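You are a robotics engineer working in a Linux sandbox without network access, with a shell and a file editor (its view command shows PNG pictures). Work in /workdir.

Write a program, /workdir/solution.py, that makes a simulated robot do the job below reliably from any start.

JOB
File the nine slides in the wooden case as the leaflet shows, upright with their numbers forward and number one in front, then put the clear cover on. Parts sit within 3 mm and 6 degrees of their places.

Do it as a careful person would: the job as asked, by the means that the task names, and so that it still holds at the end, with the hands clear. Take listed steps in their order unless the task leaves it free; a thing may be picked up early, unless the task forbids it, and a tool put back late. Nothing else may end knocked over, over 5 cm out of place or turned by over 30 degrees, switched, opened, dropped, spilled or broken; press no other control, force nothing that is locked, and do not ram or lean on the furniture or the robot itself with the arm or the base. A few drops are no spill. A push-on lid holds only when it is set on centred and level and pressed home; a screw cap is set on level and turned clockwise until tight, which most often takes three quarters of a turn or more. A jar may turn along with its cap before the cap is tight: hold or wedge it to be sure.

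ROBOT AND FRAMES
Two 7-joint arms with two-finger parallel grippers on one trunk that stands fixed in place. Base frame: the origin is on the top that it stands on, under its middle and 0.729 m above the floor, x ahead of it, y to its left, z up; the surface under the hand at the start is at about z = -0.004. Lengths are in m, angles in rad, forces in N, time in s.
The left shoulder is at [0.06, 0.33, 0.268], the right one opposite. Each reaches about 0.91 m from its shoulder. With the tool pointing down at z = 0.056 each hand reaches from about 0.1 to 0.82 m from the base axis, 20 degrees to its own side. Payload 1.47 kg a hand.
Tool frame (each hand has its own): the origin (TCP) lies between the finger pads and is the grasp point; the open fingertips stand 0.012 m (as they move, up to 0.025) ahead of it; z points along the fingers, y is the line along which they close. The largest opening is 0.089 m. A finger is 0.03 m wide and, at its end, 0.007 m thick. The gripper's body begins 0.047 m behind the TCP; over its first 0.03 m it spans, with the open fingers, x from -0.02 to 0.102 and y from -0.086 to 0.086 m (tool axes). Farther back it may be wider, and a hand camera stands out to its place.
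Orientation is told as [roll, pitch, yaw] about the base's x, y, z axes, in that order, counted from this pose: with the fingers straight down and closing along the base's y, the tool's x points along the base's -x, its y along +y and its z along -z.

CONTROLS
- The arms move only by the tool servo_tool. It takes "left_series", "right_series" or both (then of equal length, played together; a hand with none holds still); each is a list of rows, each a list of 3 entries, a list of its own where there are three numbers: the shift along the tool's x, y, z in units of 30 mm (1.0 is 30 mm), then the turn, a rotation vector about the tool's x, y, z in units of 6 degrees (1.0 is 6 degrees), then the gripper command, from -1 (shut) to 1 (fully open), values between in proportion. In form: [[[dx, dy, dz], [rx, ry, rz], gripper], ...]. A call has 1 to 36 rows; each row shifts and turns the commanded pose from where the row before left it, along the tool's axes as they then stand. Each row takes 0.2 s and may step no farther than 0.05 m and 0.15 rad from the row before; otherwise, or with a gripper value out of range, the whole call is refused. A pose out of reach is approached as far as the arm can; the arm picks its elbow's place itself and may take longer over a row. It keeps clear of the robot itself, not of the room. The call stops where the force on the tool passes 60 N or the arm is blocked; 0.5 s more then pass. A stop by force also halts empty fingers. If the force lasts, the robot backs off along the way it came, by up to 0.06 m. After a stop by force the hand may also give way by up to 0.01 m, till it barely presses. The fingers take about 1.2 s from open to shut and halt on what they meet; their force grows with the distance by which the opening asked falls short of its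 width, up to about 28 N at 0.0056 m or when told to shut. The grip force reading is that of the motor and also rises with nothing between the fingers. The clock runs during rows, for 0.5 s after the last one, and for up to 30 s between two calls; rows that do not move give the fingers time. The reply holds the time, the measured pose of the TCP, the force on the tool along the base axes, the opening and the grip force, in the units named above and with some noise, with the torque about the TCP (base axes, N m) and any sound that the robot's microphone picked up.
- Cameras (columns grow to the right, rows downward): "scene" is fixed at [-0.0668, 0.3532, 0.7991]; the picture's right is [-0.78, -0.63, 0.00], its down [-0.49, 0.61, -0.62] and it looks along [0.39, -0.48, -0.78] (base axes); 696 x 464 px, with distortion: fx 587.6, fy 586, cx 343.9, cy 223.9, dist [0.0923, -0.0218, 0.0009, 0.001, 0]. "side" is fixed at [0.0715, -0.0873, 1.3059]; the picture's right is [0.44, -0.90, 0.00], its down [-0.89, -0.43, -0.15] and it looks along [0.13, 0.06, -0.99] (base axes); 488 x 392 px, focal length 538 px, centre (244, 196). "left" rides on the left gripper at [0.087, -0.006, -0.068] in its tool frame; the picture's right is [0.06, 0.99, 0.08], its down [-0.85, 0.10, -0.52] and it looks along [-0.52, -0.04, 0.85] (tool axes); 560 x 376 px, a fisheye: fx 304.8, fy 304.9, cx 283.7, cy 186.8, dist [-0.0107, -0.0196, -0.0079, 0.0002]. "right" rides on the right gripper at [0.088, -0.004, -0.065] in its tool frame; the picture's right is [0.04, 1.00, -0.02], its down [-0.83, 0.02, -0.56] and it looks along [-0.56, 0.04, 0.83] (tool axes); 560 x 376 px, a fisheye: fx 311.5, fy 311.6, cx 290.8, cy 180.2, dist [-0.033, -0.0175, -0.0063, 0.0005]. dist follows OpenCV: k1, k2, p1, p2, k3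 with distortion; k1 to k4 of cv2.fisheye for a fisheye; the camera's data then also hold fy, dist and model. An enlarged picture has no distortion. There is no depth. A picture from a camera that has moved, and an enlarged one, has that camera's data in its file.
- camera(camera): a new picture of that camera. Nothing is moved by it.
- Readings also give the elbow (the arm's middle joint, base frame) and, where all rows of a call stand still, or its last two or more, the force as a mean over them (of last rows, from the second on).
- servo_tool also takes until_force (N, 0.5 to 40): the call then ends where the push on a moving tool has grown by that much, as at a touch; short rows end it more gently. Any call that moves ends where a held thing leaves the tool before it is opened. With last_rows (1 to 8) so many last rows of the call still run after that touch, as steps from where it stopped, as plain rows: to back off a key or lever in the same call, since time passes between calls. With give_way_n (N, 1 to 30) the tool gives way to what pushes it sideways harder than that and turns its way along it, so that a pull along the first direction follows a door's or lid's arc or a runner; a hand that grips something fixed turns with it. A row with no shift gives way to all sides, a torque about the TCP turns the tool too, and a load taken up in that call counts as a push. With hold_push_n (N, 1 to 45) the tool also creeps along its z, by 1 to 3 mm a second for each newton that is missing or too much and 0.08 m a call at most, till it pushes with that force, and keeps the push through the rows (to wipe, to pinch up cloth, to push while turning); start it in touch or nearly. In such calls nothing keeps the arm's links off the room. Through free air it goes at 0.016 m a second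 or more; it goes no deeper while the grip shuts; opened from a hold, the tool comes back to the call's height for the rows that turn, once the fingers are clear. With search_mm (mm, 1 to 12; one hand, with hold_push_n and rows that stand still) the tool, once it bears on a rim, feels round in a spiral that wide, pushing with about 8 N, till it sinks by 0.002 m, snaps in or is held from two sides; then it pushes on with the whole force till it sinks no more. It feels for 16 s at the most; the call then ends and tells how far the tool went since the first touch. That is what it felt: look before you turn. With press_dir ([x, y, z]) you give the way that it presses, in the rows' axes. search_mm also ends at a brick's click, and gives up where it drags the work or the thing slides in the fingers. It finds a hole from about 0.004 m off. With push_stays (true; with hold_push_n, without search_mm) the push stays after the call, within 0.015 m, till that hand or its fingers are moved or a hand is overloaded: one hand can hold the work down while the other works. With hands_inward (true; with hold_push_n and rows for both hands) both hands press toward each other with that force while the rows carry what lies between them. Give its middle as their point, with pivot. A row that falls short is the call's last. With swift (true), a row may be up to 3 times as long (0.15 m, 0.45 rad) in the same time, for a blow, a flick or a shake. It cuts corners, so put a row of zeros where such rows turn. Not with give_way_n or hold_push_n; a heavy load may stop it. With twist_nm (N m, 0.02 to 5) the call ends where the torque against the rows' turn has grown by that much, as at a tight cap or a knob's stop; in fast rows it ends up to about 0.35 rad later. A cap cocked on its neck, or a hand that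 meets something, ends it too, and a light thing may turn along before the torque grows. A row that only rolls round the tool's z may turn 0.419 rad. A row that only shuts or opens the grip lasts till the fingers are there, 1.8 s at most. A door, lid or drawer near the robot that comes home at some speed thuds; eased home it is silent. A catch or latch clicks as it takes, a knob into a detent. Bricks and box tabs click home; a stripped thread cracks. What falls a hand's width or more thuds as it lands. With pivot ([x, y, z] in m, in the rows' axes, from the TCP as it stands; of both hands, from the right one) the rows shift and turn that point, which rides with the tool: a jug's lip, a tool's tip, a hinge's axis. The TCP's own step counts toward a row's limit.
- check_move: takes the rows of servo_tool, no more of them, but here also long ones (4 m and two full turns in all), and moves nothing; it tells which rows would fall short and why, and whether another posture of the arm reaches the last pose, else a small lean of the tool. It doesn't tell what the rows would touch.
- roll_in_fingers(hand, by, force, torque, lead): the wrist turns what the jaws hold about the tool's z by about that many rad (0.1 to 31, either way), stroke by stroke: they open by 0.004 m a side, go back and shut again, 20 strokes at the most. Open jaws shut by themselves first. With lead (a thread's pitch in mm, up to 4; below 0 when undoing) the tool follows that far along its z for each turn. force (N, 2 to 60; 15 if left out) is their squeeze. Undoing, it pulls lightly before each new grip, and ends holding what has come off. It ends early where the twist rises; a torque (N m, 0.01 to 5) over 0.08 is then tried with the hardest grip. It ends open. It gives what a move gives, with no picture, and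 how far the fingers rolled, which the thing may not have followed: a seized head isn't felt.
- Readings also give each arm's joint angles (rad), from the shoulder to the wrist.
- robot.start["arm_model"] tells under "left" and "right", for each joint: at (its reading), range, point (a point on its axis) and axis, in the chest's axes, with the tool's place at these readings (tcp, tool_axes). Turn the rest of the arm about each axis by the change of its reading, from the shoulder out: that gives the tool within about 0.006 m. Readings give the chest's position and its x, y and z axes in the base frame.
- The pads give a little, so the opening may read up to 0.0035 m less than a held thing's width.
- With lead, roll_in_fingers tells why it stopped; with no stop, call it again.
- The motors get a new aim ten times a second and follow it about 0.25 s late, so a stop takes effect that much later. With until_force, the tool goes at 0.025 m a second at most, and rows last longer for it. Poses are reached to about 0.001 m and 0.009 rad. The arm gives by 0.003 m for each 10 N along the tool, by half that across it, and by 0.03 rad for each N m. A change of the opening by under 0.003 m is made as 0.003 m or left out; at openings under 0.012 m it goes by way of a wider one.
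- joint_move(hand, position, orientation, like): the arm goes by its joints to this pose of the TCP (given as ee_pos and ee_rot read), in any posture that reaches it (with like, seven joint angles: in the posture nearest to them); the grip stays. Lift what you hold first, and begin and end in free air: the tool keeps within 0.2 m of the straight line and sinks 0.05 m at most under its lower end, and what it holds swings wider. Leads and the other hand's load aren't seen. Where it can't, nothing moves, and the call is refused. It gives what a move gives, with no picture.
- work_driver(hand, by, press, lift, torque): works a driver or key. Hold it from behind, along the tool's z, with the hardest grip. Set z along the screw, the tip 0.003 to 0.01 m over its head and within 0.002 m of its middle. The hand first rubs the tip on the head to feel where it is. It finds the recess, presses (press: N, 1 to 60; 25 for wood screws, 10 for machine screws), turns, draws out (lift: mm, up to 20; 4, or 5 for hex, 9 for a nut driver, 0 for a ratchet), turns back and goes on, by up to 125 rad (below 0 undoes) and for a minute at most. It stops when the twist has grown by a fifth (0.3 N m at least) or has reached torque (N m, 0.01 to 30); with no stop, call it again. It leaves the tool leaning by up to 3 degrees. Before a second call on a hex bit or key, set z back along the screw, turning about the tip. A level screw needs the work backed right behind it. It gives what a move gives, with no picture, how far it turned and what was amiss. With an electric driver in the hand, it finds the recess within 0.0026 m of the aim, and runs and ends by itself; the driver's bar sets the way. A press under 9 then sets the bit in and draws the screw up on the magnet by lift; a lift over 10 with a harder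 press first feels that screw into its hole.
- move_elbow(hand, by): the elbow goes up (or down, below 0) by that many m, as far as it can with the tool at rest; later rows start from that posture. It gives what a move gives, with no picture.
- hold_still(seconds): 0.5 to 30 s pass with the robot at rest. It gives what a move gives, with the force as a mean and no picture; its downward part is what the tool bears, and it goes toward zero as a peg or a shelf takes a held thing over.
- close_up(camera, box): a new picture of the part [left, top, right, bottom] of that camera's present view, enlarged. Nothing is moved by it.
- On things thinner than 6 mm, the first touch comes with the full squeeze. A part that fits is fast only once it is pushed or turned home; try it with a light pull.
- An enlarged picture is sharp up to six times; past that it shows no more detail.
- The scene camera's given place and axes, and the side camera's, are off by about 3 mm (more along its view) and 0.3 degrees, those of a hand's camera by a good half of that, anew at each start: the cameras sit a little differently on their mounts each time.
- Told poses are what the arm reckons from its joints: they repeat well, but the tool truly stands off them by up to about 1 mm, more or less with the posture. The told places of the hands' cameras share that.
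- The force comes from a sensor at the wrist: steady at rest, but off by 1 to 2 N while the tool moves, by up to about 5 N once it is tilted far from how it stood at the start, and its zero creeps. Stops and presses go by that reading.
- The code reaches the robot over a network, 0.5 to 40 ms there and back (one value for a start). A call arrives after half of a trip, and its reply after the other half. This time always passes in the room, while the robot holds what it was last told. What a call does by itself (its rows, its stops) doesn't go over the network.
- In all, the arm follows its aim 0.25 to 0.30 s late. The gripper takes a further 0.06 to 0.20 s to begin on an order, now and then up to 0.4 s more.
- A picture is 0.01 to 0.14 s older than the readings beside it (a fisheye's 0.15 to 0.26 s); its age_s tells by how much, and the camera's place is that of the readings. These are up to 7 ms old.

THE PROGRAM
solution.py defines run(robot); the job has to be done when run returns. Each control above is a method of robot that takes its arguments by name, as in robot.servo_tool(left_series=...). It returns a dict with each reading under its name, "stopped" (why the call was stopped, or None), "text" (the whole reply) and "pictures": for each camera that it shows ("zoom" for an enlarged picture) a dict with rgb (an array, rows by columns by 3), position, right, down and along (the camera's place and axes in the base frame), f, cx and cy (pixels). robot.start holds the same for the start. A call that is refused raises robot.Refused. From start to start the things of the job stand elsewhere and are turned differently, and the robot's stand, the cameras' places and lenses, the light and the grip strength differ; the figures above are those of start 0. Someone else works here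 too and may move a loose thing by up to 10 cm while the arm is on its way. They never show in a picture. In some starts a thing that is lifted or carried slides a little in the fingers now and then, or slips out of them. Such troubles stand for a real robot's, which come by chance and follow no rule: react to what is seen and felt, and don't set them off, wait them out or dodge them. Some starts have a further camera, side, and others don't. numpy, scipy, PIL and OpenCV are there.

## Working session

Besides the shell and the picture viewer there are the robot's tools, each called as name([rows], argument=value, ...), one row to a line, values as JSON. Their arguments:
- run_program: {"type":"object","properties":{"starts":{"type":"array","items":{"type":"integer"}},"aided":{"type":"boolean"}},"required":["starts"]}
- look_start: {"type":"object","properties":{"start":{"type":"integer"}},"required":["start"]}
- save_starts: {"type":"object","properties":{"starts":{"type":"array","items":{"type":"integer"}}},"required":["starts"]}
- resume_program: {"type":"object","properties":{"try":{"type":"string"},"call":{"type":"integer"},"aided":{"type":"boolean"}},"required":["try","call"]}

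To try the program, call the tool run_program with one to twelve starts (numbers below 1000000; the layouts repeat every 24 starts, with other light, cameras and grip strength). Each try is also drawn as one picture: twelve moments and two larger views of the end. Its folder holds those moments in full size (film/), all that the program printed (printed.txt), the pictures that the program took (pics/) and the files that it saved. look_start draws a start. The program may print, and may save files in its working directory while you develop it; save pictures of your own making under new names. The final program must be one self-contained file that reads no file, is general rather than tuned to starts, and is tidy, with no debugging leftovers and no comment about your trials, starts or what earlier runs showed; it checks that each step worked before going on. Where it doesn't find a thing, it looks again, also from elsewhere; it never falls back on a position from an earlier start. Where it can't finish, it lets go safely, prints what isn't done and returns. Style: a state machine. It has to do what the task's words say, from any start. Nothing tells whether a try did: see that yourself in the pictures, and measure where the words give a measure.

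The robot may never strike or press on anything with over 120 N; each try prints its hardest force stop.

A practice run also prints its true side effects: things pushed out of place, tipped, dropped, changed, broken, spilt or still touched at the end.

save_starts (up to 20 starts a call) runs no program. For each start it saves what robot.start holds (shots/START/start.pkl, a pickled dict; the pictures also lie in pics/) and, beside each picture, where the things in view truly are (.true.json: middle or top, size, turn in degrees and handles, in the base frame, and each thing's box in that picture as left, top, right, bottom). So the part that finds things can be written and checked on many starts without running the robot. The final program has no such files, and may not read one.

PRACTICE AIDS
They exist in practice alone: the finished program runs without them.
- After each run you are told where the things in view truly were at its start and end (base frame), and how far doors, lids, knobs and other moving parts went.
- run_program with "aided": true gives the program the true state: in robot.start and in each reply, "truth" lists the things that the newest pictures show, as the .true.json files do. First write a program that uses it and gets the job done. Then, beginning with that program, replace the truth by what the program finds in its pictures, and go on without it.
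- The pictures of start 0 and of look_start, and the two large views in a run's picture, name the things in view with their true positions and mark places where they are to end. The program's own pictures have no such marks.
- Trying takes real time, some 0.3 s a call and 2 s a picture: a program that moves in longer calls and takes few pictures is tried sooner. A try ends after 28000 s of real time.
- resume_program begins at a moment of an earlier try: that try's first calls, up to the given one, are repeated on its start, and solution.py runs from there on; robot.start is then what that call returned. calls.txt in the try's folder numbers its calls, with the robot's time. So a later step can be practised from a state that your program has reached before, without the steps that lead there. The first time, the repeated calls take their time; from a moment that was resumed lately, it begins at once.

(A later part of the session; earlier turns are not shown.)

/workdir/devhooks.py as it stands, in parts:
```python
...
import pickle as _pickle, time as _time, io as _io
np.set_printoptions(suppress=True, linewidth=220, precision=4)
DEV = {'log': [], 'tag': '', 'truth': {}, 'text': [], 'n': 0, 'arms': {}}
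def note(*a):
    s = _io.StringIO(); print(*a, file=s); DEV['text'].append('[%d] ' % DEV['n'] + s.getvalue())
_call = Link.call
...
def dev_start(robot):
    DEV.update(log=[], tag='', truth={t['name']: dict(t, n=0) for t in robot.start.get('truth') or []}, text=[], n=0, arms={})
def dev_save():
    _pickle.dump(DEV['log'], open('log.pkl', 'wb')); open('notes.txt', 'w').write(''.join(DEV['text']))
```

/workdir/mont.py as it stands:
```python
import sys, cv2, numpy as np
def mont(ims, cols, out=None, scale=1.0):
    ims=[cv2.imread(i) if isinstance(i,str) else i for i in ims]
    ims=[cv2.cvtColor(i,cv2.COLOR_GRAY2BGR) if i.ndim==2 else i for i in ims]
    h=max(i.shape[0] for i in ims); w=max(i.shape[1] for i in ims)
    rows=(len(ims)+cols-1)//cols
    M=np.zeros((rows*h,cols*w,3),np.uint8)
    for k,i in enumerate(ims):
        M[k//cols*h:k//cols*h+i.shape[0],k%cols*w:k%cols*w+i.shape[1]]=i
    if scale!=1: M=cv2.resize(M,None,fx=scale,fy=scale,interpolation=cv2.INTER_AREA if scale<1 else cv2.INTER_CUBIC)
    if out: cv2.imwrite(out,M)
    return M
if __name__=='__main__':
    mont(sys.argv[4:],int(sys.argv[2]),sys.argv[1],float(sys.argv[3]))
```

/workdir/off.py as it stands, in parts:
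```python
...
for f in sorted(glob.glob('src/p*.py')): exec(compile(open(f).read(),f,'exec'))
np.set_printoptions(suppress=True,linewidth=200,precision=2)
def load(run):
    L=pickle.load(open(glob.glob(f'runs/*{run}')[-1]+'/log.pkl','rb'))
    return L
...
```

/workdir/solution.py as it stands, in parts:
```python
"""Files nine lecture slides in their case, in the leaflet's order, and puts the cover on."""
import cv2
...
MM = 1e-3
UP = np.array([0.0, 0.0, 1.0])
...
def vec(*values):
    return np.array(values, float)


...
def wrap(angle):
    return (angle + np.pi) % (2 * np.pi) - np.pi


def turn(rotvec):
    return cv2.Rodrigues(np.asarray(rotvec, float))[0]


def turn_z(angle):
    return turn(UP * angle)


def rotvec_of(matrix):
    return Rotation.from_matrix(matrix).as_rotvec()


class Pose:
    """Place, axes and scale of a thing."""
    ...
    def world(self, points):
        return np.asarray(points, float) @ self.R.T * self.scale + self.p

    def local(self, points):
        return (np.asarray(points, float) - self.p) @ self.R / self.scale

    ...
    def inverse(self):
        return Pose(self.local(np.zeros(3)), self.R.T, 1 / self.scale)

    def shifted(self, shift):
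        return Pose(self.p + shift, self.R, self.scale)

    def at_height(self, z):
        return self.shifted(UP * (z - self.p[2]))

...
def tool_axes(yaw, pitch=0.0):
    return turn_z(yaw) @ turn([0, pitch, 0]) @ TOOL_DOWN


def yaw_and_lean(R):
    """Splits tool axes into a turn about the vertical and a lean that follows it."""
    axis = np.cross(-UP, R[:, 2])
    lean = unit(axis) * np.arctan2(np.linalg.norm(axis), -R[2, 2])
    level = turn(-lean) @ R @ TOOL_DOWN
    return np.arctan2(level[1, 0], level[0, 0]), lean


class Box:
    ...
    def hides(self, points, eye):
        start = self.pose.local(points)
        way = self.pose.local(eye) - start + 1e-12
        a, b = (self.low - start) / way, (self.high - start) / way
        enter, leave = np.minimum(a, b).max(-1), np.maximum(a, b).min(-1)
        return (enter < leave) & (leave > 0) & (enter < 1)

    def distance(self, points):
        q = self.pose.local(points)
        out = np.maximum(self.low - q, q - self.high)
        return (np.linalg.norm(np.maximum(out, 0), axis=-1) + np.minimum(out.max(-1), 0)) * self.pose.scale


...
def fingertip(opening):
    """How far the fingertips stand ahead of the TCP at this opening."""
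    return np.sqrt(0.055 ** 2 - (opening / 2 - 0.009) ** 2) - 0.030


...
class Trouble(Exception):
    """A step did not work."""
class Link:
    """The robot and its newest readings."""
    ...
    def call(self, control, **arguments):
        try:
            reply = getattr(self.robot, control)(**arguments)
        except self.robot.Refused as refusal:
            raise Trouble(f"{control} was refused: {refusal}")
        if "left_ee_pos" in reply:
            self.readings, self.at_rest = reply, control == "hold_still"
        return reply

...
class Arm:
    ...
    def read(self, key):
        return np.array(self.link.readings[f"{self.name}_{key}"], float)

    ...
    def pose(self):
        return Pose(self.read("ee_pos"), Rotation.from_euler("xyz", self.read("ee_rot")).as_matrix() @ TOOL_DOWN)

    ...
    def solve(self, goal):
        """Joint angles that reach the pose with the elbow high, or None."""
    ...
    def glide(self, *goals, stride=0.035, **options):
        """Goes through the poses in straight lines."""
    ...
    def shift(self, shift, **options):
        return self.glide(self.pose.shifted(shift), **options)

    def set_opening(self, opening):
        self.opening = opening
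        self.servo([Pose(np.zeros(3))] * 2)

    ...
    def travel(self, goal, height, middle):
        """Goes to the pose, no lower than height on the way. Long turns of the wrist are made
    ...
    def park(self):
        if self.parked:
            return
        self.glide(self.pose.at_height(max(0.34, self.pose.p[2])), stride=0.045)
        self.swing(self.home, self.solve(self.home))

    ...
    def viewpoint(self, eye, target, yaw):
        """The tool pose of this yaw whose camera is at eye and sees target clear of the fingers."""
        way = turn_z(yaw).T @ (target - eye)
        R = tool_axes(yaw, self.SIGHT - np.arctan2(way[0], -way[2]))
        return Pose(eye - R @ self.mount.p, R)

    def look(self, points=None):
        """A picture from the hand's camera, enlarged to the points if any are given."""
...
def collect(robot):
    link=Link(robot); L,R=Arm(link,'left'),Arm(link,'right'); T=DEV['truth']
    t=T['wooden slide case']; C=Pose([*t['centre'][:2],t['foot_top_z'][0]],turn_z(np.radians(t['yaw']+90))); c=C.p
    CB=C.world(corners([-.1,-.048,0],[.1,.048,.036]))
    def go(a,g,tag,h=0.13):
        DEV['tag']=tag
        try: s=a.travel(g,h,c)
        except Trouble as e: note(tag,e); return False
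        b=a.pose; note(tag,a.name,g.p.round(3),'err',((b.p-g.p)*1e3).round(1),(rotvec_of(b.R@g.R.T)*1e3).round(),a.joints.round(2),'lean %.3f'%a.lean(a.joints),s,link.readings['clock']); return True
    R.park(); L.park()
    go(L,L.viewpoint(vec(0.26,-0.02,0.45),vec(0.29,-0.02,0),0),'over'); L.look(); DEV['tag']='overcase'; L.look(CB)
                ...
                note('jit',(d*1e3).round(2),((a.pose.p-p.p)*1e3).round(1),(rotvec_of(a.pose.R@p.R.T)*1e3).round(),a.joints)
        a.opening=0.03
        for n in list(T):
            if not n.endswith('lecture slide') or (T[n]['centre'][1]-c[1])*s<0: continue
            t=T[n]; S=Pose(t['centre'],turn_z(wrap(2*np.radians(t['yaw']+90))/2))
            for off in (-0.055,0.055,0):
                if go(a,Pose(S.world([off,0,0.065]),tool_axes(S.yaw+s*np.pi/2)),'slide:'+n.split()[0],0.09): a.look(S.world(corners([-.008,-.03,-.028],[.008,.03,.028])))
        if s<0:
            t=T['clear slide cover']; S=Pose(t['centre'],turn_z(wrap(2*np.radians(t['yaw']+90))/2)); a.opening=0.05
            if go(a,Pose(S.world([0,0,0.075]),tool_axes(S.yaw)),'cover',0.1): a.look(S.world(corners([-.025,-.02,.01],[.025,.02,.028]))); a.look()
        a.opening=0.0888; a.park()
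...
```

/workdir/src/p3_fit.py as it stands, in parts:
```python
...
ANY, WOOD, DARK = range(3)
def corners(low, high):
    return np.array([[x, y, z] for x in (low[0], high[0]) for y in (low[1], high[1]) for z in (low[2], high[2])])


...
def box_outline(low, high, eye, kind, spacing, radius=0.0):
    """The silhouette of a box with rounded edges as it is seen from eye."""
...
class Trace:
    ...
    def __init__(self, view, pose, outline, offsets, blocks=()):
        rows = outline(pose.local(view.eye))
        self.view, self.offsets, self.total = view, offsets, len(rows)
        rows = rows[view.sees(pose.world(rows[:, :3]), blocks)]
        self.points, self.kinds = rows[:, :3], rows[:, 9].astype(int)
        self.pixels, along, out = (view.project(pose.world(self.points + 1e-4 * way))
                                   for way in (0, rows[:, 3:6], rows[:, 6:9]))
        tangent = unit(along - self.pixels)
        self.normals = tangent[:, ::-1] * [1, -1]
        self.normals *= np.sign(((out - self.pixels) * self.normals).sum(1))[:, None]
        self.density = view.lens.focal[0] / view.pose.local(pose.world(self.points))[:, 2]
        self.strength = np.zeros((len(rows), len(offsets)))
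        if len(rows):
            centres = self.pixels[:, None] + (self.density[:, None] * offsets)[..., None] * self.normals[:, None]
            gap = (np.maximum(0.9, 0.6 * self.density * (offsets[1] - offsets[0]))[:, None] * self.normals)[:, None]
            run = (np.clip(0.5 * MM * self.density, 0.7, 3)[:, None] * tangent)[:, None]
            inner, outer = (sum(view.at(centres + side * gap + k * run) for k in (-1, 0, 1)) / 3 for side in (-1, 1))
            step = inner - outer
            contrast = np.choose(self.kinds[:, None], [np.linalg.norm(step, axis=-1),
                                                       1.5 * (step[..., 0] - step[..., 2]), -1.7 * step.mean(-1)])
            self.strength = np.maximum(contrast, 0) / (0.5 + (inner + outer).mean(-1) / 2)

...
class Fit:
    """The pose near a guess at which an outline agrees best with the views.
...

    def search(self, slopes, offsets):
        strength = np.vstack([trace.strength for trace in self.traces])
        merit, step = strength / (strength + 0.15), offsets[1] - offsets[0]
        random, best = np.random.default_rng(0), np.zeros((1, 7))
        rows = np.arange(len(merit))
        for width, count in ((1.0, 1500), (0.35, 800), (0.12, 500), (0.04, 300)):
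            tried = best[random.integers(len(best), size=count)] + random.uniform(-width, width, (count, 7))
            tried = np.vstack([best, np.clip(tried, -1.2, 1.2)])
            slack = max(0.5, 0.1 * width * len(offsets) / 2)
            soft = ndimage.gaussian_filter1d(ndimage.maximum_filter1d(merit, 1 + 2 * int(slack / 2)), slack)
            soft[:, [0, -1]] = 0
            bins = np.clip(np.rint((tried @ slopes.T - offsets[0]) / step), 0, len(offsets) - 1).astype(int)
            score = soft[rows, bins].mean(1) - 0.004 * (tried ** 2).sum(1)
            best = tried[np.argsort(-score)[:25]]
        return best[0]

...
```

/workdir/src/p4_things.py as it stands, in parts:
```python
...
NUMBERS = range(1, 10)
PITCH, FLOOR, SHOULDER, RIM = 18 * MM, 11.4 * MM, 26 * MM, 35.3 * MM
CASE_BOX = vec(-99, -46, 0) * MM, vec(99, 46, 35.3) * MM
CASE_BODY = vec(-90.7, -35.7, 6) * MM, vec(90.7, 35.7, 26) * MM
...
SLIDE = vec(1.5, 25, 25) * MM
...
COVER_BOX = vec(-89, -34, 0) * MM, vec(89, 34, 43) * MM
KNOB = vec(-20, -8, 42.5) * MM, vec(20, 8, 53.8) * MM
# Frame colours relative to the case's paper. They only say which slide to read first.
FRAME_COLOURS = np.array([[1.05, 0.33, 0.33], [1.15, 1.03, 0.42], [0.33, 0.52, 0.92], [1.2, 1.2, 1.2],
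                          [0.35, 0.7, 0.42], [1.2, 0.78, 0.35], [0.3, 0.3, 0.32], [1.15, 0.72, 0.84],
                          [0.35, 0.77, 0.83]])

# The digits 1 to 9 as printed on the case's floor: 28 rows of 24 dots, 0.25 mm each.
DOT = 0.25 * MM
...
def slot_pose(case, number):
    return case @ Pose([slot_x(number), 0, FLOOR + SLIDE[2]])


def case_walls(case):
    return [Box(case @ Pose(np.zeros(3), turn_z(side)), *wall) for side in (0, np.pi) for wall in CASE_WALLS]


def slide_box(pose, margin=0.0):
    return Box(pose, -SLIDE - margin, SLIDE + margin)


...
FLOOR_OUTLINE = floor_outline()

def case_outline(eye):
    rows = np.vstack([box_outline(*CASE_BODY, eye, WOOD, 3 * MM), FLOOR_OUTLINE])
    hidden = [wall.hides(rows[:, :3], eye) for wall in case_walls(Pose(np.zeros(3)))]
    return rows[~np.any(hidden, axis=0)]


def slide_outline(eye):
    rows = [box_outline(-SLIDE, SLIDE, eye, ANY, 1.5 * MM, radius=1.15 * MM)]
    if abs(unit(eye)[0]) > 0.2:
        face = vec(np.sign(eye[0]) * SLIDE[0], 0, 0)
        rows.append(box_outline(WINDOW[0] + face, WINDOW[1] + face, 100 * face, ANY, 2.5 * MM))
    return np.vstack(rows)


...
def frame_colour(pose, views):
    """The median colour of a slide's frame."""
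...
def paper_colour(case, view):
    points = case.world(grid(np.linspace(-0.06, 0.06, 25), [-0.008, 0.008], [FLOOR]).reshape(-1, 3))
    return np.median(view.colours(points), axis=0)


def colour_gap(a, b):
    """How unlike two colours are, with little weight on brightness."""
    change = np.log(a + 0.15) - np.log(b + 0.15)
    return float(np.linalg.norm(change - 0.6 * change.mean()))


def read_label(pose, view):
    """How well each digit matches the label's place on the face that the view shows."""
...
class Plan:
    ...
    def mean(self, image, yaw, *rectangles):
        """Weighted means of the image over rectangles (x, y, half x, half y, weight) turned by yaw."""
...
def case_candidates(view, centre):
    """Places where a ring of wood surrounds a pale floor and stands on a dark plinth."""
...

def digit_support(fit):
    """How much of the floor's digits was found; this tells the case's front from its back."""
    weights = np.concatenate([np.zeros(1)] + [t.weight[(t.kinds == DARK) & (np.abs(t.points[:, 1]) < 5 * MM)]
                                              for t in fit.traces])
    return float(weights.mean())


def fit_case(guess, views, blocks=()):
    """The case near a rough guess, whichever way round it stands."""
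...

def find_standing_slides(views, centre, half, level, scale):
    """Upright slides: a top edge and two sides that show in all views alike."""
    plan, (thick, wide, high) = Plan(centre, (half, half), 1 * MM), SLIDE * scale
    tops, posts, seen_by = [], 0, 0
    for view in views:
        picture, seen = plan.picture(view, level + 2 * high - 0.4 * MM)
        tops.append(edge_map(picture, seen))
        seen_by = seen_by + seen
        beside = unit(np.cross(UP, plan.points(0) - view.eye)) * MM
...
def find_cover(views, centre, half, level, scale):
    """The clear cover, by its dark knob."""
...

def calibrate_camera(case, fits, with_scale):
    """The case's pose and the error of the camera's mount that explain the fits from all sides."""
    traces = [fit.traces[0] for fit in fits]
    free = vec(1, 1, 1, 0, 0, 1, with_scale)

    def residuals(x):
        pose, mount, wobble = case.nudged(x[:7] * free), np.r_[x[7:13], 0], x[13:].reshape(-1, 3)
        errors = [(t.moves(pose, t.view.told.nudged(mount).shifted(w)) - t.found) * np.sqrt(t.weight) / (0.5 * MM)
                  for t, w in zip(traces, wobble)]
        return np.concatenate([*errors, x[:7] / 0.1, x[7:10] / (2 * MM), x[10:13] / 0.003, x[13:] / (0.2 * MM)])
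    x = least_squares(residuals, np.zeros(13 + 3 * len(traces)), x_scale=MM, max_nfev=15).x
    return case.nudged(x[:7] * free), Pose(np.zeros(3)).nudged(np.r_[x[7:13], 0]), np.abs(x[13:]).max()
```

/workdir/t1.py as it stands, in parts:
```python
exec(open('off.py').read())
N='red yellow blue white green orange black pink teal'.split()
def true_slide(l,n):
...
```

```bash
cd /workdir && python3 - <<'EOF'
import re
p=open('src/p3_fit.py').read()
p=p.replace("self.points, self.kinds = rows[:, :3], rows[:, 9].astype(int)","self.points, self.tangents, self.kinds = rows[:, :3], rows[:, 3:6], rows[:, 9].astype(int)")
p=p.replace('''    def search(self, slopes, offsets):''','''    def support_of(self, chosen):
        """The support among the samples that chosen(trace) picks."""
        return float(np.concatenate([np.zeros(1)] + [t.weight[chosen(t)] for t in self.traces]).mean())

    def weakest(self, *axes):
        """The least support among the edges that run along each of these axes."""
        return min(self.support_of(lambda trace: np.abs(trace.tangents[:, axis]) > 0.7) for axis in axes)

    def search(self, slopes, offsets):''')
open('src/p3_fit.py','w').write(p)
p=open('src/p4_things.py').read()
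a=p.index('FRAME_COLOURS = '); b=p.index('# The digits')
p=p[:a]+'''FRAME_COLOURS = np.array([[1.13, 0.57, 0.64], [1.33, 1.29, 0.81], [0.46, 0.72, 1.1], [1.37, 1.43, 1.54],
                          [0.52, 0.84, 0.6], [1.31, 1.06, 0.65], [0.47, 0.46, 0.5], [1.22, 1.0, 1.17],
                          [0.54, 0.92, 1.04]])

'''+p[b:]
a=p.index('def case_outline'); b=p.index('def slide_outline')
p=p[:a]+'''def case_blocks(case, filed):
    return case_walls(case) + [slide_box(slot_pose(case, number), 0.5 * MM) for number in filed]


def case_outline(filed):
    blocks = case_blocks(Pose(np.zeros(3)), filed)

    def outline(eye):
        rows = np.vstack([box_outline(*CASE_BODY, eye, WOOD, 3 * MM), FLOOR_OUTLINE])
        return rows[~np.any([block.hides(rows[:, :3], eye) for block in blocks], axis=0)]
    return outline


'''+p[b:]
a=p.index('def digit_support'); b=p.index('def find_standing_slides')
p=p[:a]+'''def fit_case(guess, views, filed):
    """The case near a rough guess, whichever way round it stands: the floor's digits tell that."""
    fits = []
    for half_turn in (0, np.pi):
        for scale in (0.95, 1, 1.05):
            start = guess @ Pose(np.zeros(3), turn_z(half_turn), scale)
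            fits.append(Fit(start, case_outline(filed), views, [0.009, 0.005, 0, 0, 0, 0.05, 0.03]))
    return max(fits, key=lambda fit: fit.support)


'''+p[b:]
open('src/p4_things.py','w').write(p)
EOF
cat > src/p6_job.py <<'EOF'
# ---------------------------------------------------------------- the job

GRIP_DEPTH = 16 * MM      # how far the fingertips reach down a slide's faces
CARRY_CLEARANCE = 0.075   # height of a carried thing's lower edge
HOVER = 0.095             # height of an empty hand over the work


class Slide:
    """What is known of a loose slide. Its pose faces the right way only once its number is read."""

    def __init__(self, pose, colour):
        self.pose, self.colour, self.number = pose, colour, None


class Job:
    """Each state is a method that does one step, checks it and returns the next state."""

    def __init__(self, robot):
        self.link = Link(robot)
        self.arms = [Arm(self.link, "left"), Arm(self.link, "right")]
        self.arm = self.arms[0]
        self.case = self.cover = self.paper = self.slide = self.held = None
        self.levels, self.slides, self.filed, self.covered = {}, [], [], False

    def run(self):
        state = self.find_case
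        while state:
            state = state()

    # helpers

    @property
    def level(self):
        return self.case.p[2] if self.case else 0.0

    def use(self, arm):
        for other in self.arms:
            if other is not arm:
                other.park()
        self.arm = arm
        if arm in self.levels:
            self.case = self.case.at_height(self.levels[arm])

    def arms_for(self, point):
        return sorted(self.arms, key=lambda arm: -arm.side * (point[1] - self.case.p[1]))

    def go(self, goal, height=HOVER):
        stopped = self.arm.travel(goal, self.level + height, self.case.p if self.case else vec(0.3, 0, 0))
        if stopped:
            raise Trouble(stopped)

    def look_at_case(self):
        return self.arm.look(self.case.world(corners(*CASE_BOX)))

    def measure_case(self):
        fit = Fit(self.case, case_outline(self.filed), [self.look_at_case()], [0.004, 0.004, 0, 0, 0, 0.03, 0])
        note('case', fit.support, fit.weakest(0, 1), self.case.local(fit.pose.p) * 1e3, dev_case(fit.pose))
        if fit.weakest(0, 1) < 0.4:
            raise Trouble("the case is not where it was")
        self.case = fit.pose

    # states

    def find_case(self):
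        for arm, y in zip(self.arms * 2, (-0.02, -0.14, 0.14, 0.02)):
            self.use(arm)
            self.go(arm.viewpoint(vec(0.26, y, 0.45), vec(0.29, y, 0), 0))
            for guess in case_candidates(arm.look(), vec(0.3, y)):
                self.far_view = arm.look(guess.world(1.15 * corners(*CASE_BOX)))
                fit = fit_case(guess, [self.far_view], self.filed)
                note('found', fit.support, fit.weakest(0, 1), dev_case(fit.pose))
                if fit.weakest(0, 1) > 0.55:
                    self.case = fit.pose
                    return self.calibrate
        raise Trouble("the case was not found")

    def calibrate(self):
        for arm in self.arms:
            if arm in self.levels:
                continue
            self.use(arm)
            axes, fits = Pose(self.case.p, turn_z(wrap(2 * self.case.yaw) / 2)), []
            for x, y, z, yaw in ((-0.03, 0, 0.42, 0), (-0.1, 0, 0.19, 0), (0, 0.085, 0.19, 1.5), (0.04, 0, 0.21, 1),
                                 (0, -0.085, 0.19, 0.5)):
                goal = arm.viewpoint(axes.world([x, y * arm.side, z]), axes.p, axes.yaw + arm.side * yaw * np.pi)
                if arm.solve(goal) is not None:
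                    self.go(goal)
                    view = self.look_at_case()
                    fits.append(Fit(self.case, case_outline(self.filed), [view], [0.007, 0.007, 0.007, 0, 0, 0.02, 0]))
                    if fits[-1].weakest(0, 1) < 0.5:
                        note('lost', fits[-1].weakest(0, 1))
                        return self.find_case
            self.case, arm.correction, wobble = calibrate_camera(self.case, fits, not self.levels)
            note('cal', [round(f.weakest(0, 1), 2) for f in fits], wobble * 1e3, arm.correction.p * 1e3, dev_case(self.case))
            self.levels[arm], self.paper = self.level, paper_colour(fits[0].pose, fits[0].traces[0].view)
            self.survey(arm, self.case.p + [0, arm.side * 0.16, 0])
        return self.choose

    def survey(self, arm, centre):
        views, side = [], arm.side
        arm.opening = arm.FULL_OPENING
        for eye, yaw in ((centre + [0.01, 0, 0.38], 0.5), (centre + [0.16, -side * 0.08, 0.36], 1),
                         (vec(centre[0] - 0.16, np.clip(centre[1] - side * 0.04, -0.09, 0.09), 0.36), 0)):
            goal = arm.viewpoint(eye, centre + 0.03 * UP, side * yaw * np.pi)
            if arm.solve(goal) is not None:
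                self.go(goal)
                views.append(arm.look(centre + corners([-0.13, -0.12, 0.03], [0.13, 0.12, 0.03])))
        for fit in find_standing_slides(views, centre, 0.15, self.level, self.case.scale):
            if fit.support > 0.4: note('slide', fit.support, fit.weakest(1, 2), dev_slide(fit.pose), frame_colour(fit.pose, views) / self.paper)
            if fit.support > 0.5 and Box(self.case, *CASE_BOX).distance(fit.pose.p) > 0:
                self.slides.append(Slide(fit.pose, frame_colour(fit.pose, views) / self.paper))
        fit = find_cover(views, centre, 0.15, self.level, self.case.scale)
        note('cover', fit.support, dev_cover(fit.pose))
        if fit.support > 0.55:
            self.cover = fit.pose

    def choose(self):
        missing = [number for number in NUMBERS if number not in self.filed]
        if not missing:
            return self.take_cover
        self.number = missing[-1]
        known = [slide for slide in self.slides if slide.number == self.number]
        unread = [slide for slide in self.slides if slide.number is None]
        if known:
            self.slide = known[0]
            return self.inspect
        if not unread:
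            raise Trouble(f"slide {self.number} was not found")
        self.slide = min(unread, key=lambda slide: colour_gap(slide.colour, FRAME_COLOURS[self.number - 1]))
        return self.inspect

    def face_grip(self, pose, yaw):
        return Pose(pose.world([0, 0, SLIDE[2] - GRIP_DEPTH]) + UP * fingertip(2 * SLIDE[0]), tool_axes(yaw))

    def inspect(self):
        slide = self.slide
        axes = Pose(slide.pose.p, turn_z(wrap(2 * slide.pose.yaw) / 2)).at_height(self.level + HOVER)
        ways = [(arm, axes.yaw + arm.side * turned * np.pi / 2) for arm in self.arms_for(axes.p) for turned in (1, -1)]
        ways = [(arm, yaw) for arm, yaw in ways if arm.solve(self.face_grip(slide.pose, yaw)) is not None]
        if not ways:
            raise Trouble("a slide is out of reach")
        arm, yaw = ways[0]
        self.use(arm)
        arm.opening, self.views, read = 0.03, [], False
        for offset in (0.055, -0.055):
            goals = [axes @ Pose([offset * share, 0, 0], turn([0, offset * 9 * (1 - share), 0]) @ tool_axes(yaw - axes.yaw))
                     for share in (1, 0.7, 0.4)]
            goals = [goal for goal in goals if arm.solve(goal) is not None]
            if not goals:
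                continue
            self.go(goals[0])
            self.views.append(arm.look(slide.pose.world(corners(-SLIDE - 5 * MM, SLIDE + 5 * MM))))
            fit = Fit(slide.pose, slide_outline, self.views[-1:], [0.003, 0.003, 0.001, 0, 0.02, 0.04, 0])
            scores = read_label(fit.pose, self.views[-1])
            note('inspect', fit.support, fit.weakest(1, 2), dev_slide(fit.pose), scores.argmax() + 1, np.sort(scores)[:-3:-1])
            if fit.weakest(1, 2) < 0.35:
                raise Trouble("the slide is not where it was")
            slide.pose = fit.pose
            if scores.max() > 0.75:
                slide.number, read = int(scores.argmax()) + 1, True
                if slide.pose.local(self.views[-1].eye)[0] > 0:
                    slide.pose = slide.pose @ Pose(np.zeros(3), turn_z(np.pi))
        if not read:
            raise Trouble("a slide's number could not be read")
        return self.grasp if slide.number == self.number else self.choose

    def grasp(self):
        arm, slide = self.arm, self.slide
        across = np.sign(wrap(yaw_and_lean(arm.pose.R)[0] - slide.pose.yaw)) * np.pi / 2
        self.go(self.face_grip(slide.pose, slide.pose.yaw + across).at_height(self.level + HOVER - 0.01), 0)
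        self.views.append(arm.look(slide.pose.world(corners(-SLIDE - 5 * MM, SLIDE + 5 * MM))))
        fit = Fit(slide.pose, slide_outline, self.views, [0.002, 0.002, 0.002, 0, 0.02, 0.03, 0])
        note('grasp', fit.supports, fit.weakest(1, 2), dev_slide(fit.pose))
        if min(fit.supports) < 0.35:
            raise Trouble("the slide is not where it was")
        slide.pose = fit.pose
        grip = self.face_grip(slide.pose, slide.pose.yaw + across)
        arm.set_opening(0.012)
        arm.shift(grip.p + UP * 0.021 - arm.pose.p, stride=0.01)
        if arm.shift(grip.p - arm.pose.p, stride=0.005, until_force=5):
            raise Trouble("the fingers met something")
        arm.set_opening(0)
        self.held = grip.inverse() @ Pose(slide.pose.p, turn_z(slide.pose.yaw), slide.pose.scale)
        note('shut', arm.width, (arm.pose.p - grip.p) * 1e3)
        stopped = arm.glide(arm.pose.shifted(UP * 0.015), arm.pose.shifted(UP * CARRY_CLEARANCE), stride=0.015)
        dev_held(self, 'lifted')
        if stopped or not 0.5 * MM < arm.width < 5 * MM:
            raise Trouble("the slide is not in the fingers")
        return self.insert

    def insert(self):
        arm = self.arm
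        lift = UP * (CARRY_CLEARANCE - FLOOR)
        self.go((slot_pose(self.case, self.number) @ self.held.inverse()).shifted(lift))
        self.measure_case()
        dev_held(self, 'hover')
        goal = slot_pose(self.case, self.number) @ self.held.inverse()
        stopped = arm.glide(goal.shifted(UP * (RIM - FLOOR + 0.012)), stride=0.015)
        dev_held(self, 'low')
        self.measure_case()
        goal = slot_pose(self.case, self.number) @ self.held.inverse()
        stopped = stopped or arm.shift(goal.p + UP * (RIM - FLOOR + 0.003) - arm.pose.p, stride=0.005)
        note('over', (arm.pose.p - goal.p) * 1e3, rotvec_of(arm.pose.R @ goal.R.T) * 1e3)
        stopped = stopped or arm.shift(goal.p + UP * 0.5 * MM - arm.pose.p, stride=0.003, until_force=6)
        note('in', (arm.pose.p - goal.p) * 1e3, arm.force)
        dev_held(self, 'in')
        if arm.pose.p[2] - goal.p[2] > 0.008:
            raise Trouble("the slide did not go in")
        arm.set_opening(0.009)
        arm.shift(UP * 0.03, stride=0.01)
        self.held = None
        return self.check_slide

    def check_slide(self):
        arm, place = self.arm, slot_pose(self.case, self.number)
        arm.opening = 0.03
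        arm.shift(self.case.R @ vec(-0.055, 0, 0))
        view = arm.look(place.world(corners(-SLIDE - 5 * MM, SLIDE + 5 * MM)))
        fit = Fit(place, slide_outline, [view], [0.001, 0.002, 0.002, 0.02, 0.04, 0.02, 0], case_blocks(self.case, self.filed))
        scores = read_label(fit.pose, view)
        note('check', fit.support, fit.weakest(1, 2), place.local(fit.pose.p) * 1e3, dev_slide(fit.pose), scores.argmax() + 1, scores.max())
        self.filed.append(self.number)
        self.slides.remove(self.slide)
        return self.choose

    def take_cover(self):
        arm = self.arms_for(self.cover.p)[0]
        self.use(arm)
        self.survey(arm, vec(*self.cover.p[:2], self.level))
        arm.opening = 0.05
        hold = lambda pose, yaw: Pose(pose.world([0, 0, COVER_BOX[1][2] + 1.5 * MM]) + UP * fingertip(0.016), tool_axes(yaw))
        self.cover = Pose(self.cover.p, turn_z(wrap(2 * self.cover.yaw) / 2), self.cover.scale)
        if arm.solve(hold(self.cover, self.cover.yaw)) is None:
            self.cover = self.cover @ Pose(np.zeros(3), turn_z(np.pi))
        views = []
        for x in (0.05, 0):
            self.go(hold(self.cover, self.cover.yaw).shifted(self.cover.R @ vec(x, 0, 0.025)))
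            views.append(arm.look(self.cover.world(corners(KNOB[0] - 8 * MM, KNOB[1] + 8 * MM))))
        fit = Fit(self.cover, knob_outline, views, [0.003, 0.003, 0.002, 0, 0, 0.05, 0])
        note('knob', fit.supports, dev_cover(fit.pose))
        DEV['tag'] = 'coverwide'; arm.look()
        self.cover = fit.pose
        grip = hold(self.cover, self.cover.yaw)
        arm.opening = 0.03
        arm.glide(grip.shifted(UP * 0.015))
        arm.shift(grip.p - arm.pose.p, stride=0.004, until_force=5)
        arm.set_opening(0)
        self.held = grip.inverse() @ self.cover
        note('shut', arm.width, (arm.pose.p - grip.p) * 1e3)
        arm.glide(arm.pose.shifted(UP * CARRY_CLEARANCE), stride=0.015)
        dev_held(self, 'lifted')
        return self.put_cover

    def put_cover(self):
        arm = self.arm
        turned = np.pi * (np.cos((arm.pose @ self.held).yaw - self.case.yaw) < 0)
        seat = lambda: self.case @ Pose(UP * SHOULDER, turn_z(turned)) @ self.held.inverse()
        self.go(seat().shifted(UP * (CARRY_CLEARANCE - SHOULDER)))
        dev_held(self, 'hover')
        self.measure_case()
        arm.glide(seat().shifted(UP * 0.04), stride=0.01)
        arm.shift(seat().p + UP * 0.013 - arm.pose.p, stride=0.005, until_force=5)
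        note('over', (arm.pose.p - seat().p) * 1e3, rotvec_of(arm.pose.R @ seat().R.T) * 1e3)
        arm.shift(seat().p - UP * 0.004 - arm.pose.p, stride=0.002, until_force=6)
        note('in', (arm.pose.p - seat().p) * 1e3, arm.force)
        dev_held(self, 'in')
        arm.set_opening(0.04)
        arm.shift(UP * 0.04, stride=0.015)
        DEV['tag'] = 'covered'; arm.look()
        arm.park()
        self.covered = True
        return None


def run(robot):
    Job(robot).run()
EOF
cat >> devhooks.py <<'EOF'
NAMES = 'red yellow blue white green orange black pink teal'.split()
def _fmt(p, yaw): return '(%.1f %.1f %.1f | %.1f)' % (*(np.array(p) * 1e3), np.degrees(yaw))
def true_case_pose(T):
    t = T['wooden slide case']; s = max(t['size'][:2]) / 0.198
    return Pose([*t['centre'][:2], (t['foot_top_z'][0] + t['centre'][2] - 0.018 * s + t['foot_top_z'][1] - 0.036 * s) / 3], turn_z(np.radians(t['yaw'] + 90)), s)
def dev_case(pose):
    if 'wooden slide case' not in DEV['truth']: return _fmt(pose.p, pose.yaw)
    c = true_case_pose(DEV['truth']); return 'err' + _fmt(pose.p - c.p, wrap(pose.yaw - c.yaw)) + ' s %.4f/%.4f' % (pose.scale, c.scale)
def dev_slide(pose):
    T = {n: t for n, t in DEV['truth'].items() if n.endswith('lecture slide')}
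    if not T: return _fmt(pose.p, pose.yaw)
    n = min(T, key=lambda n: np.linalg.norm(T[n]['centre'] - pose.p)); t = T[n]
    return n.split()[0] + _fmt(pose.p - t['centre'], wrap(pose.yaw - np.radians(t['yaw'] + 90)))
def dev_cover(pose):
    t = DEV['truth'].get('clear slide cover')
    if not t: return _fmt(pose.p, pose.yaw)
    return 'err' + _fmt(pose.world([0, 0, 0.0269]) - t['centre'], wrap(2 * (pose.yaw - np.radians(t['yaw'] + 90))) / 2)
def dev_held(job, tag):
    DEV['tag'] = 'held_' + tag; a = job.arm; pose = a.pose @ job.held; cover = len(job.filed) == 9
    a.look(None if cover else pose.world(corners(-SLIDE - 0.012, SLIDE + 0.012)))
    t = DEV['truth'].get('clear slide cover' if cover else NAMES[job.number - 1] + ' lecture slide')
    note('held', tag, 'w %.4f' % a.width, (dev_cover if cover else dev_slide)(pose), t and {k: v for k, v in t.items() if k not in ('name', 'size', 'box', 'boxes')})
    DEV['tag'] = ''
def _wrap_state(name):
    f = getattr(Job, name)
    def g(self, *a, **k):
        DEV['tag'] = name; note('== %s  t=%.0f' % (name, self.link.readings['clock']), self.arm.name); return f(self, *a, **k)
    g.__name__ = name; setattr(Job, name, g)
for _n in ('find_case', 'calibrate', 'survey', 'inspect', 'grasp', 'insert', 'check_slide', 'take_cover', 'put_cover'): _wrap_state(_n)
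def run(robot):
    import traceback
    dev_start(robot); job = None
    try:
        job = Job(robot); job.run()
    except Exception as e:
        note(traceback.format_exc()); print('EXC', repr(e)[:200])
        try:
            DEV['tag'] = 'after'; job.link.call('hold_still', seconds=1.0); job.arm.look(); job.arm.opening = 0.0888; job.arm.shift(UP * 0.1); job.arm.look(); job.link.call('camera', camera='scene')
            for n, t in DEV['truth'].items():
                if 'slide' in n: note(t)
        except Exception as e: note(e)
    finally:
        dev_save(); print('filed', job and job.filed, 'covered', job and job.covered, 'calls', DEV['n'])
EOF
python3 - <<'EOF'
p=open('/workdir/devhooks.py').read()
p=p.replace("print(*a, file=s)","print(*[round(x, 3) if isinstance(x, float) else [round(y, 2) for y in x] if isinstance(x, list) and x and isinstance(x[0], float) else x for x in a], file=s)").replace("precision=4","precision=2")
open('/workdir/devhooks.py','w').write(p)
EOF
cat > build.sh <<'EOF'
#!/bin/bash
cd /workdir; python3 - "$1" <<'PY'
import glob,sys
s='\n\n\n'.join(open(f).read().strip('\n') for f in sorted(glob.glob('src/p*.py')))+'\n'
if sys.argv[1]!='final': s+='\n\n'+open('devhooks.py').read()
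open('solution.py','w').write(s); compile(s,'solution.py','exec'); print(len(s.split('\n')),'lines')
PY
EOF
chmod +x build.sh; ./build.sh
```

```text
1177 lines
```

run_program(starts=[1], aided=true)

```text
start 1: the program ran to its end; ended at 247 s after 202 calls; force stops 0; side effects: none; picture: runs/008_start1/film.png
truly, at the start (base frame, m): wooden slide case middle [0.296, -0.029, 0.02], turned -88.0 degrees; red lecture slide middle [0.282, 0.057, 0.026], turned -86.0 degrees; yellow lecture slide middle [0.304, 0.149, 0.026], turned -100.0 degrees; blue lecture slide middle [0.315, -0.247, 0.026], turned 87.0 degrees; white lecture slide middle [0.338, 0.165, 0.026], turned 93.0 degrees; green lecture slide middle [0.373, 0.076, 0.026], turned 98.0 degrees; orange lecture slide middle [0.239, 0.13, 0.026], turned -80.0 degrees; black lecture slide middle [0.238, 0.068, 0.026], turned 91.0 degrees; pink lecture slide middle [0.261, -0.239, 0.026], turned -86.0 degrees; teal lecture slide middle [0.37, -0.244, 0.026], turned 92.0 degrees; clear slide cover middle [0.306, -0.137, 0.028], turned 89.0 degrees; lecture slide leaflet middle [0.533, -0.083, 0.129], turned -95.0 degrees; disc player play key middle [0.601, 0.209, 0.037], slid to -0.0 (shut 0.0, open 0.002); pocket diary middle [0.456, 0.29, 0.004], turned -162.0 degrees; black folder middle [0.573, -0.46, 0.22], turned -90.0 degrees; stack of papers middle [0.577, -0.463, 0.233], turned -90.0 degrees
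truly, at the end (base frame, m): wooden slide case middle [0.296, -0.029, 0.02], turned -88.0 degrees; red lecture slide middle [0.282, 0.057, 0.026], turned -86.0 degrees; yellow lecture slide middle [0.304, 0.149, 0.026], turned -100.0 degrees; blue lecture slide middle [0.3, -0.247, 0.014], turned 94.0 degrees; white lecture slide middle [0.338, 0.165, 0.026], turned 93.0 degrees; green lecture slide middle [0.373, 0.076, 0.026], turned 98.0 degrees; orange lecture slide middle [0.239, 0.13, 0.026], turned -80.0 degrees; black lecture slide middle [0.331, -0.028, 0.037], turned -88.0 degrees; pink lecture slide middle [0.347, -0.028, 0.037], turned -88.0 degrees; teal lecture slide middle [0.366, -0.026, 0.037], turned -88.0 degrees; clear slide cover middle [0.306, -0.137, 0.028], turned 89.0 degrees; slide sorting board middle [0.296, -0.053, 0.005], turned -88.0 degrees; lecture slide leaflet middle [0.533, -0.083, 0.129], turned -95.0 degrees; blue folder middle [0.577, -0.465, 0.248], turned -89.0 degrees; stack of papers middle [0.577, -0.463, 0.233], turned -90.0 degrees; black folder middle [0.573, -0.46, 0.22], turned -90.0 degrees
truly, parts that move: disc player play key slides from 0 (shut) to 2 (open) mm: -0 at the start, -0 to -0 on the way, -0 at the end; radio aerial turns from 0 (shut) to 115 (open) degrees: -0 at the start, -0 to -0 on the way, -0 at the end; radio tuning dial turns from 0 (shut) to 280 (open) degrees: 35 at the start, 35 to 35 on the way, 35 at the end
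EXC Trouble('the slide did not go in')
filed [9, 8] covered False calls 202
```

```bash
cd /workdir && cut -c1-260 runs/008_start1/notes.txt | head -120
```

```text
[2] == find_case  t=0 left
[8] found 0.845 0.733 err(2.5 -0.3 -2.3 | -0.3) s 0.9671/0.9646
[8] == calibrate  t=6 left
[29] cal [0.74, 0.84, 0.83, 0.83, 0.84] 0.213 [ 0.68 -0.67 -2.49] err(0.2 -0.3 -0.7 | -0.3) s 0.9672/0.9646
[29] == survey  t=33 left
[42] slide 0.795 0.772 black(0.6 -0.5 -0.6 | 179.5) [0.29 0.27 0.29]
[42] slide 0.783 0.775 white(1.3 0.1 -0.3 | -179.8) [0.95 0.95 0.95]
[42] slide 0.771 0.728 yellow(1.4 0.5 -0.1 | 0.0) [0.93 0.85 0.48]
[42] slide 0.736 0.706 green(0.8 -0.4 -0.2 | -179.7) [0.45 0.62 0.46]
[42] slide 0.724 0.67 red(1.0 0.5 -0.2 | 0.1) [0.85 0.38 0.43]
[42] slide 0.722 0.7 orange(0.3 -0.1 -0.5 | -0.2) [0.97 0.78 0.43]
[42] slide 0.405 0.152 red(-32.7 -45.5 -0.5 | -92.0) [0.42 0.35 0.31]
[42] cover 0.328 err(-33.2 198.9 -0.3 | -85.1)
[63] cal [0.73, 0.84, 0.82, 0.83, 0.82] 0.166 [-2.25 -0.8  -2.53] err(-0.4 -0.0 0.2 | -0.3) s 0.9672/0.9646
[63] == survey  t=82 right
[76] slide 0.796 0.784 blue(0.1 0.0 0.3 | -179.5) [0.31 0.47 0.7 ]
[76] slide 0.724 0.699 teal(-0.4 -0.2 0.4 | -179.8) [0.35 0.55 0.62]
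[76] slide 0.639 0.563 pink(-0.5 -0.1 0.4 | 0.3) [0.94 0.75 0.85]
[76] slide 0.426 0.376 teal(67.9 42.1 -0.3 | 172.7) [0.53 0.43 0.4 ]
[76] cover 0.875 err(0.0 0.4 0.1 | -0.0)
[76] == inspect  t=100 right
[79] inspect 0.695 0.594 teal(-0.5 -0.0 0.7 | 179.8) 9 [0.95 0.77]
[82] inspect 0.71 0.598 teal(-0.1 -0.3 0.7 | -0.1) 1 [0.17 0.15]
[82] == grasp  t=110 right
[85] grasp [0.67, 0.67, 0.69] 0.59 teal(-0.4 0.1 1.1 | -0.3)
[89] shut 0.003 [-0.   -0.13 -0.13]
[92] held lifted w 0.0032 teal(0.2 0.1 1.2 | -0.0) {'centre': [0.369, -0.244, 0.101], 'yaw': 92.0, 'tilt': 0, 'foot_top_z': [0.077, 0.126], 'n': 92}
[92] == insert  t=120 right
[97] case 0.88 0.847 [ 0.22 -0.03  0.  ] err(-0.2 -0.0 0.2 | -0.3) s 0.9672/0.9646
[98] held hover w 0.0032 teal(-0.2 -0.0 0.2 | -0.3) {'centre': [0.366, -0.027, 0.101], 'yaw': -88.0, 'tilt': 0, 'foot_top_z': [0.077, 0.125], 'n': 98}
[101] held low w 0.0032 teal(-0.3 0.6 0.1 | -0.3) {'centre': [0.365, -0.027, 0.073], 'yaw': -88.0, 'tilt': 0, 'foot_top_z': [0.049, 0.097], 'n': 101}
[102] case 0.839 0.777 [-0.26  0.44  0.  ] err(-0.5 0.4 0.2 | -0.3) s 0.9672/0.9646
[103] over [-0.32  0.27 27.41] [-0.06  2.    0.58]
[104] in [-0.12  0.27  0.11] [-0.2 -0.6  0.4]
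[106] held in w 0.0032 teal(-0.0 -0.3 0.8 | -0.3) {'centre': [0.365, -0.026, 0.037], 'yaw': -88.0, 'tilt': 0, 'foot_top_z': [0.013, 0.062], 'n': 106}
[108] == check_slide  t=138 right
[111] check 0.813 0.786 [0.27 0.2  0.16] teal(0.4 -0.4 0.9 | -0.3) 9 0.95706505
[111] == inspect  t=140 right
[116] inspect 0.863 0.825 white(1.0 0.0 -0.2 | -179.9) 4 [0.95 0.56]
[119] inspect 0.862 0.835 white(0.6 -0.2 0.0 | 0.2) 8 [0.34 0.32]
[119] == inspect  t=155 left
[124] inspect 0.723 0.647 pink(-0.5 0.1 0.8 | 0.3) 1 [0. 0.]
[129] inspect 0.803 0.768 pink(-0.6 0.2 0.9 | 0.2) 8 [0.94 0.83]
[129] == grasp  t=171 right
[134] grasp [0.72, 0.77, 0.71] 0.694 pink(-0.5 0.1 0.8 | 0.4)
[138] shut 0.003 [0.63 0.37 0.19]
[141] held lifted w 0.0032 pink(0.4 -0.3 1.1 | 0.2) {'centre': [0.26, -0.239, 0.101], 'yaw': -86.0, 'tilt': 0, 'foot_top_z': [0.077, 0.125], 'n': 141}
[141] == insert  t=187 right
[144] case 0.854 0.798 [-0.01 -0.28  0.  ] err(-0.5 0.1 0.2 | -0.3) s 0.9672/0.9646
[145] held hover w 0.0032 pink(-0.6 0.3 0.9 | -0.4) {'centre': [0.349, -0.027, 0.101], 'yaw': -88.0, 'tilt': 0, 'foot_top_z': [0.077, 0.126], 'n': 145}
[148] held low w 0.0032 pink(0.2 0.6 -0.2 | -0.4) {'centre': [0.348, -0.028, 0.074], 'yaw': -88.0, 'tilt': 0, 'foot_top_z': [0.049, 0.098], 'n': 148}
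[149] case 0.857 0.825 [-0.03  0.16  0.  ] err(-0.5 0.3 0.2 | -0.3) s 0.9672/0.9646
[150] over [ 0.22 -0.31 26.51] [-0.06  2.   -2.01]
[151] in [ 0.02 -0.11  0.41] [-0.2 -0.5  0.2]
[153] held in w 0.0032 pink(-0.3 -0.3 0.1 | -0.4) {'centre': [0.348, -0.027, 0.038], 'yaw': -88.0, 'tilt': 0, 'foot_top_z': [0.014, 0.062], 'n': 153}
[155] == check_slide  t=199 right
[158] check 0.767 0.748 [-0.8  -0.46 -0.5 ] pink(-0.1 -0.7 0.2 | -0.5) 8 0.9549949
[158] == inspect  t=201 right
[163] inspect 0.874 0.838 green(0.1 -0.2 -0.5 | -179.9) 5 [0.95 0.82]
[166] inspect 0.891 0.861 green(0.3 -0.1 -0.4 | 0.1) 1 [0. 0.]
[166] == inspect  t=213 left
[169] inspect 0.922 0.888 black(0.1 -0.2 -1.1 | 179.6) 7 [0.97 0.64]
[172] inspect 0.88 0.823 black(0.4 -0.1 -0.8 | -0.5) 1 [0. 0.]
[172] == grasp  t=218 left
[175] grasp [0.9, 0.81, 0.72] 0.808 black(0.2 -0.3 -0.9 | -0.5)
[179] shut 0.003 [ 0.55  0.33 -0.54]
[182] held lifted w 0.0032 black(0.5 0.4 -1.1 | 0.2) {'centre': [0.238, 0.067, 0.101], 'yaw': 90.0, 'tilt': 0, 'foot_top_z': [0.077, 0.125], 'n': 182}
[182] == insert  t=229 left
[187] case 0.866 0.838 [ 0.76 -0.65  0.  ] err(0.3 -0.4 -0.7 | -0.4) s 0.9672/0.9646
[188] held hover w 0.0032 black(0.4 -0.6 -1.5 | -0.5) {'centre': [0.33, -0.028, 0.102], 'yaw': -88.0, 'tilt': 1, 'foot_top_z': [0.078, 0.127], 'n': 188}
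[191] held low w 0.0032 black(0.8 -0.5 -1.9 | -0.0) {'centre': [0.33, -0.027, 0.075], 'yaw': -88.0, 'tilt': 0, 'foot_top_z': [0.051, 0.099], 'n': 191}
[192] case 0.841 0.774 [0.01 0.25 0.  ] err(0.3 -0.1 -0.7 | -0.4) s 0.9672/0.9646
[193] over [ 0.01 -0.18 26.7 ] [ 3.16 -4.9   6.35]
[194]    stopped: servo_tool stopped in row 9 (left hand): the force on the tool changed by as much as was asked; the commanded pose now lies on the row's line, as far along as the tool got
[194] in [ 0.01 -0.68  8.1 ] [-0.9  0.3  1.3]
[196] held in w 0.0032 black(0.2 -0.7 -2.1 | -0.0) {'centre': [0.331, -0.028, 0.047], 'yaw': -88.0, 'tilt': 0, 'foot_top_z': [0.022, 0.071], 'n': 196}
[196] Traceback (most recent call last):
  File "solution.py", line 1167, in run
    job = Job(robot); job.run()
                      ~~~~~~~^^
  File "solution.py", line 847, in run
    state = state()
  File "solution.py", line 1160, in g
    DEV['tag'] = name; note('== %s  t=%.0f' % (name, self.link.readings['clock']), self.arm.name); return f(self, *a, **k)
                                                                                                          ~^^^^^^^^^^^^^^^
  File "solution.py", line 1027, in insert
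    raise Trouble("the slide did not go in")
<run_path>.Trouble: the slide did not go in

[202] {'name': 'wooden slide case', 'centre': [0.296, -0.029, 0.02], 'size': [0.089, 0.191, 0.035], 'yaw': -88.0, 'tilt': 0, 'foot_top_z': [0.002, 0.037], 'n': 202}
[202] {'name': 'red lecture slide', 'centre': [0.282, 0.057, 0.026], 'size': [0.048, 0.003, 0.048], 'yaw': -86.0, 'tilt': 0, 'foot_top_z': [0.002, 0.051], 'n': 202}
[202] {'name': 'yellow lecture slide', 'centre': [0.304, 0.149, 0.026], 'size': [0.048, 0.003, 0.048], 'yaw': -100.0, 'tilt': 0, 'foot_top_z': [0.002, 0.051], 'n': 202}
[202] {'name': 'blue lecture slide', 'centre': [0.3, -0.247, 0.014], 'size': [0.048, 0.003, 0.048], 'yaw': 94.0, 'tilt': 90, 'foot_top_z': [0.013, 0.016], 'n': 202}
[202] {'name': 'white lecture slide', 'centre': [0.338, 0.165, 0.026], 'size': [0.048, 0.003, 0.048], 'yaw': 93.0, 'tilt': 0, 'foot_top_z': [0.002, 0.051], 'n': 202}
[202] {'name': 'green lecture slide', 'centre': [0.373, 0.076, 0.026], 'size': [0.048, 0.003, 0.048], 'yaw': 98.0, 'tilt': 0, 'foot_top_z': [0.002, 0.051], 'n': 202}
[202] {'name': 'orange lecture slide', 'centre': [0.239, 0.13, 0.026], 'size': [0.048, 0.003, 0.048], 'yaw': -80.0, 'tilt': 0, 'foot_top_z': [0.002, 0.051], 'n': 202}
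[202] {'name': 'black lecture slide', 'centre': [0.331, -0.028, 0.037], 'size': [0.048, 0.003, 0.048], 'yaw': -88.0, 'tilt': 0, 'foot_top_z': [0.013, 0.061], 'n': 202}
[202] {'name': 'pink lecture slide', 'centre': [0.347, -0.028, 0.037], 'size': [0.048, 0.003, 0.048], 'yaw': -88.0, 'tilt': 2, 'foot_top_z': [0.013, 0.061], 'n': 202}
[202] {'name': 'teal lecture slide', 'centre': [0.366, -0.026, 0.037], 'size': [0.048, 0.003, 0.048], 'yaw': -88.0, 'tilt': 3, 'foot_top_z': [0.013, 0.061], 'n': 202}
[202] {'name': 'clear slide cover', 'centre': [0.306, -0.137, 0.028], 'size': [0.066, 0.173, 0.052], 'yaw': 89.0, 'tilt': 0, 'foot_top_z': [0.002, 0.054], 'n': 202}
[202] {'name': 'lecture slide leaflet', 'centre': [0.533, -0.083, 0.129], 'size': [0.42, 0.193, 0.265], 'yaw': -95.0, 'tilt': 0, 'foot_top_z': [-0.003, 0.262], 'n': 202}
[202] {'name': 'slide sorting board', 'centre': [0.296, -0.053, 0.005], 'size': [0.482, 0.198, 0.016], 'yaw': -88.0, 'tilt': 0, 'foot_top_z': [-0.003, 0.013], 'n': 202}
```

```bash
cd /workdir && cat > hist.py <<'EOF'
exec(open('off.py').read())
L=load(sys.argv[1]); last={}
for l in L:
    for n,t in l['truth'].items():
        if not any(k in n for k in sys.argv[2:]): continue
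        key=(tuple(t['centre']),t['yaw'],t['tilt'])
        if n not in last or np.abs(np.array(last[n][0])-key[0]).max()>0.0015 or abs(last[n][1]-key[1])>1.5 or abs(last[n][2]-key[2])>1.5:
            print(l['n'],l['tag'],l['hand'],n.split()[0],*key,'tcp',l['read'].get(l['hand']+'_ee_pos')); last[n]=key
EOF
python3 hist.py 008_start1 "blue l"; sed -n 76,100p runs/008_start1/calls.txt | cut -c1-200
```

```text
1  left blue (0.315, -0.247, 0.026) 87.0 0 tcp [0.4398, 0.1445, 0.275]
129 inspect right blue (0.3, -0.247, 0.014) 94.0 90 tcp [0.2388, -0.2407, 0.0966]
76 99.7 s close_up
77 105.7 s servo_tool
78 106.7 s hold_still
79 106.7 s close_up
80 108.5 s servo_tool
81 109.5 s hold_still
82 109.5 s close_up
83 110.9 s servo_tool
84 111.9 s hold_still
85 111.9 s close_up
86 113.3 s servo_tool
87 114.1 s servo_tool
88 115.6 s servo_tool
89 117.2 s servo_tool
90 118.9 s servo_tool
91 119.9 s hold_still
92 119.9 s close_up
93 122.3 s servo_tool
94 127.1 s joint_move
95 128.2 s servo_tool
96 129.3 s hold_still
97 129.3 s close_up
98 129.3 s close_up
99 130.3 s servo_tool
100 131.3 s hold_still
```

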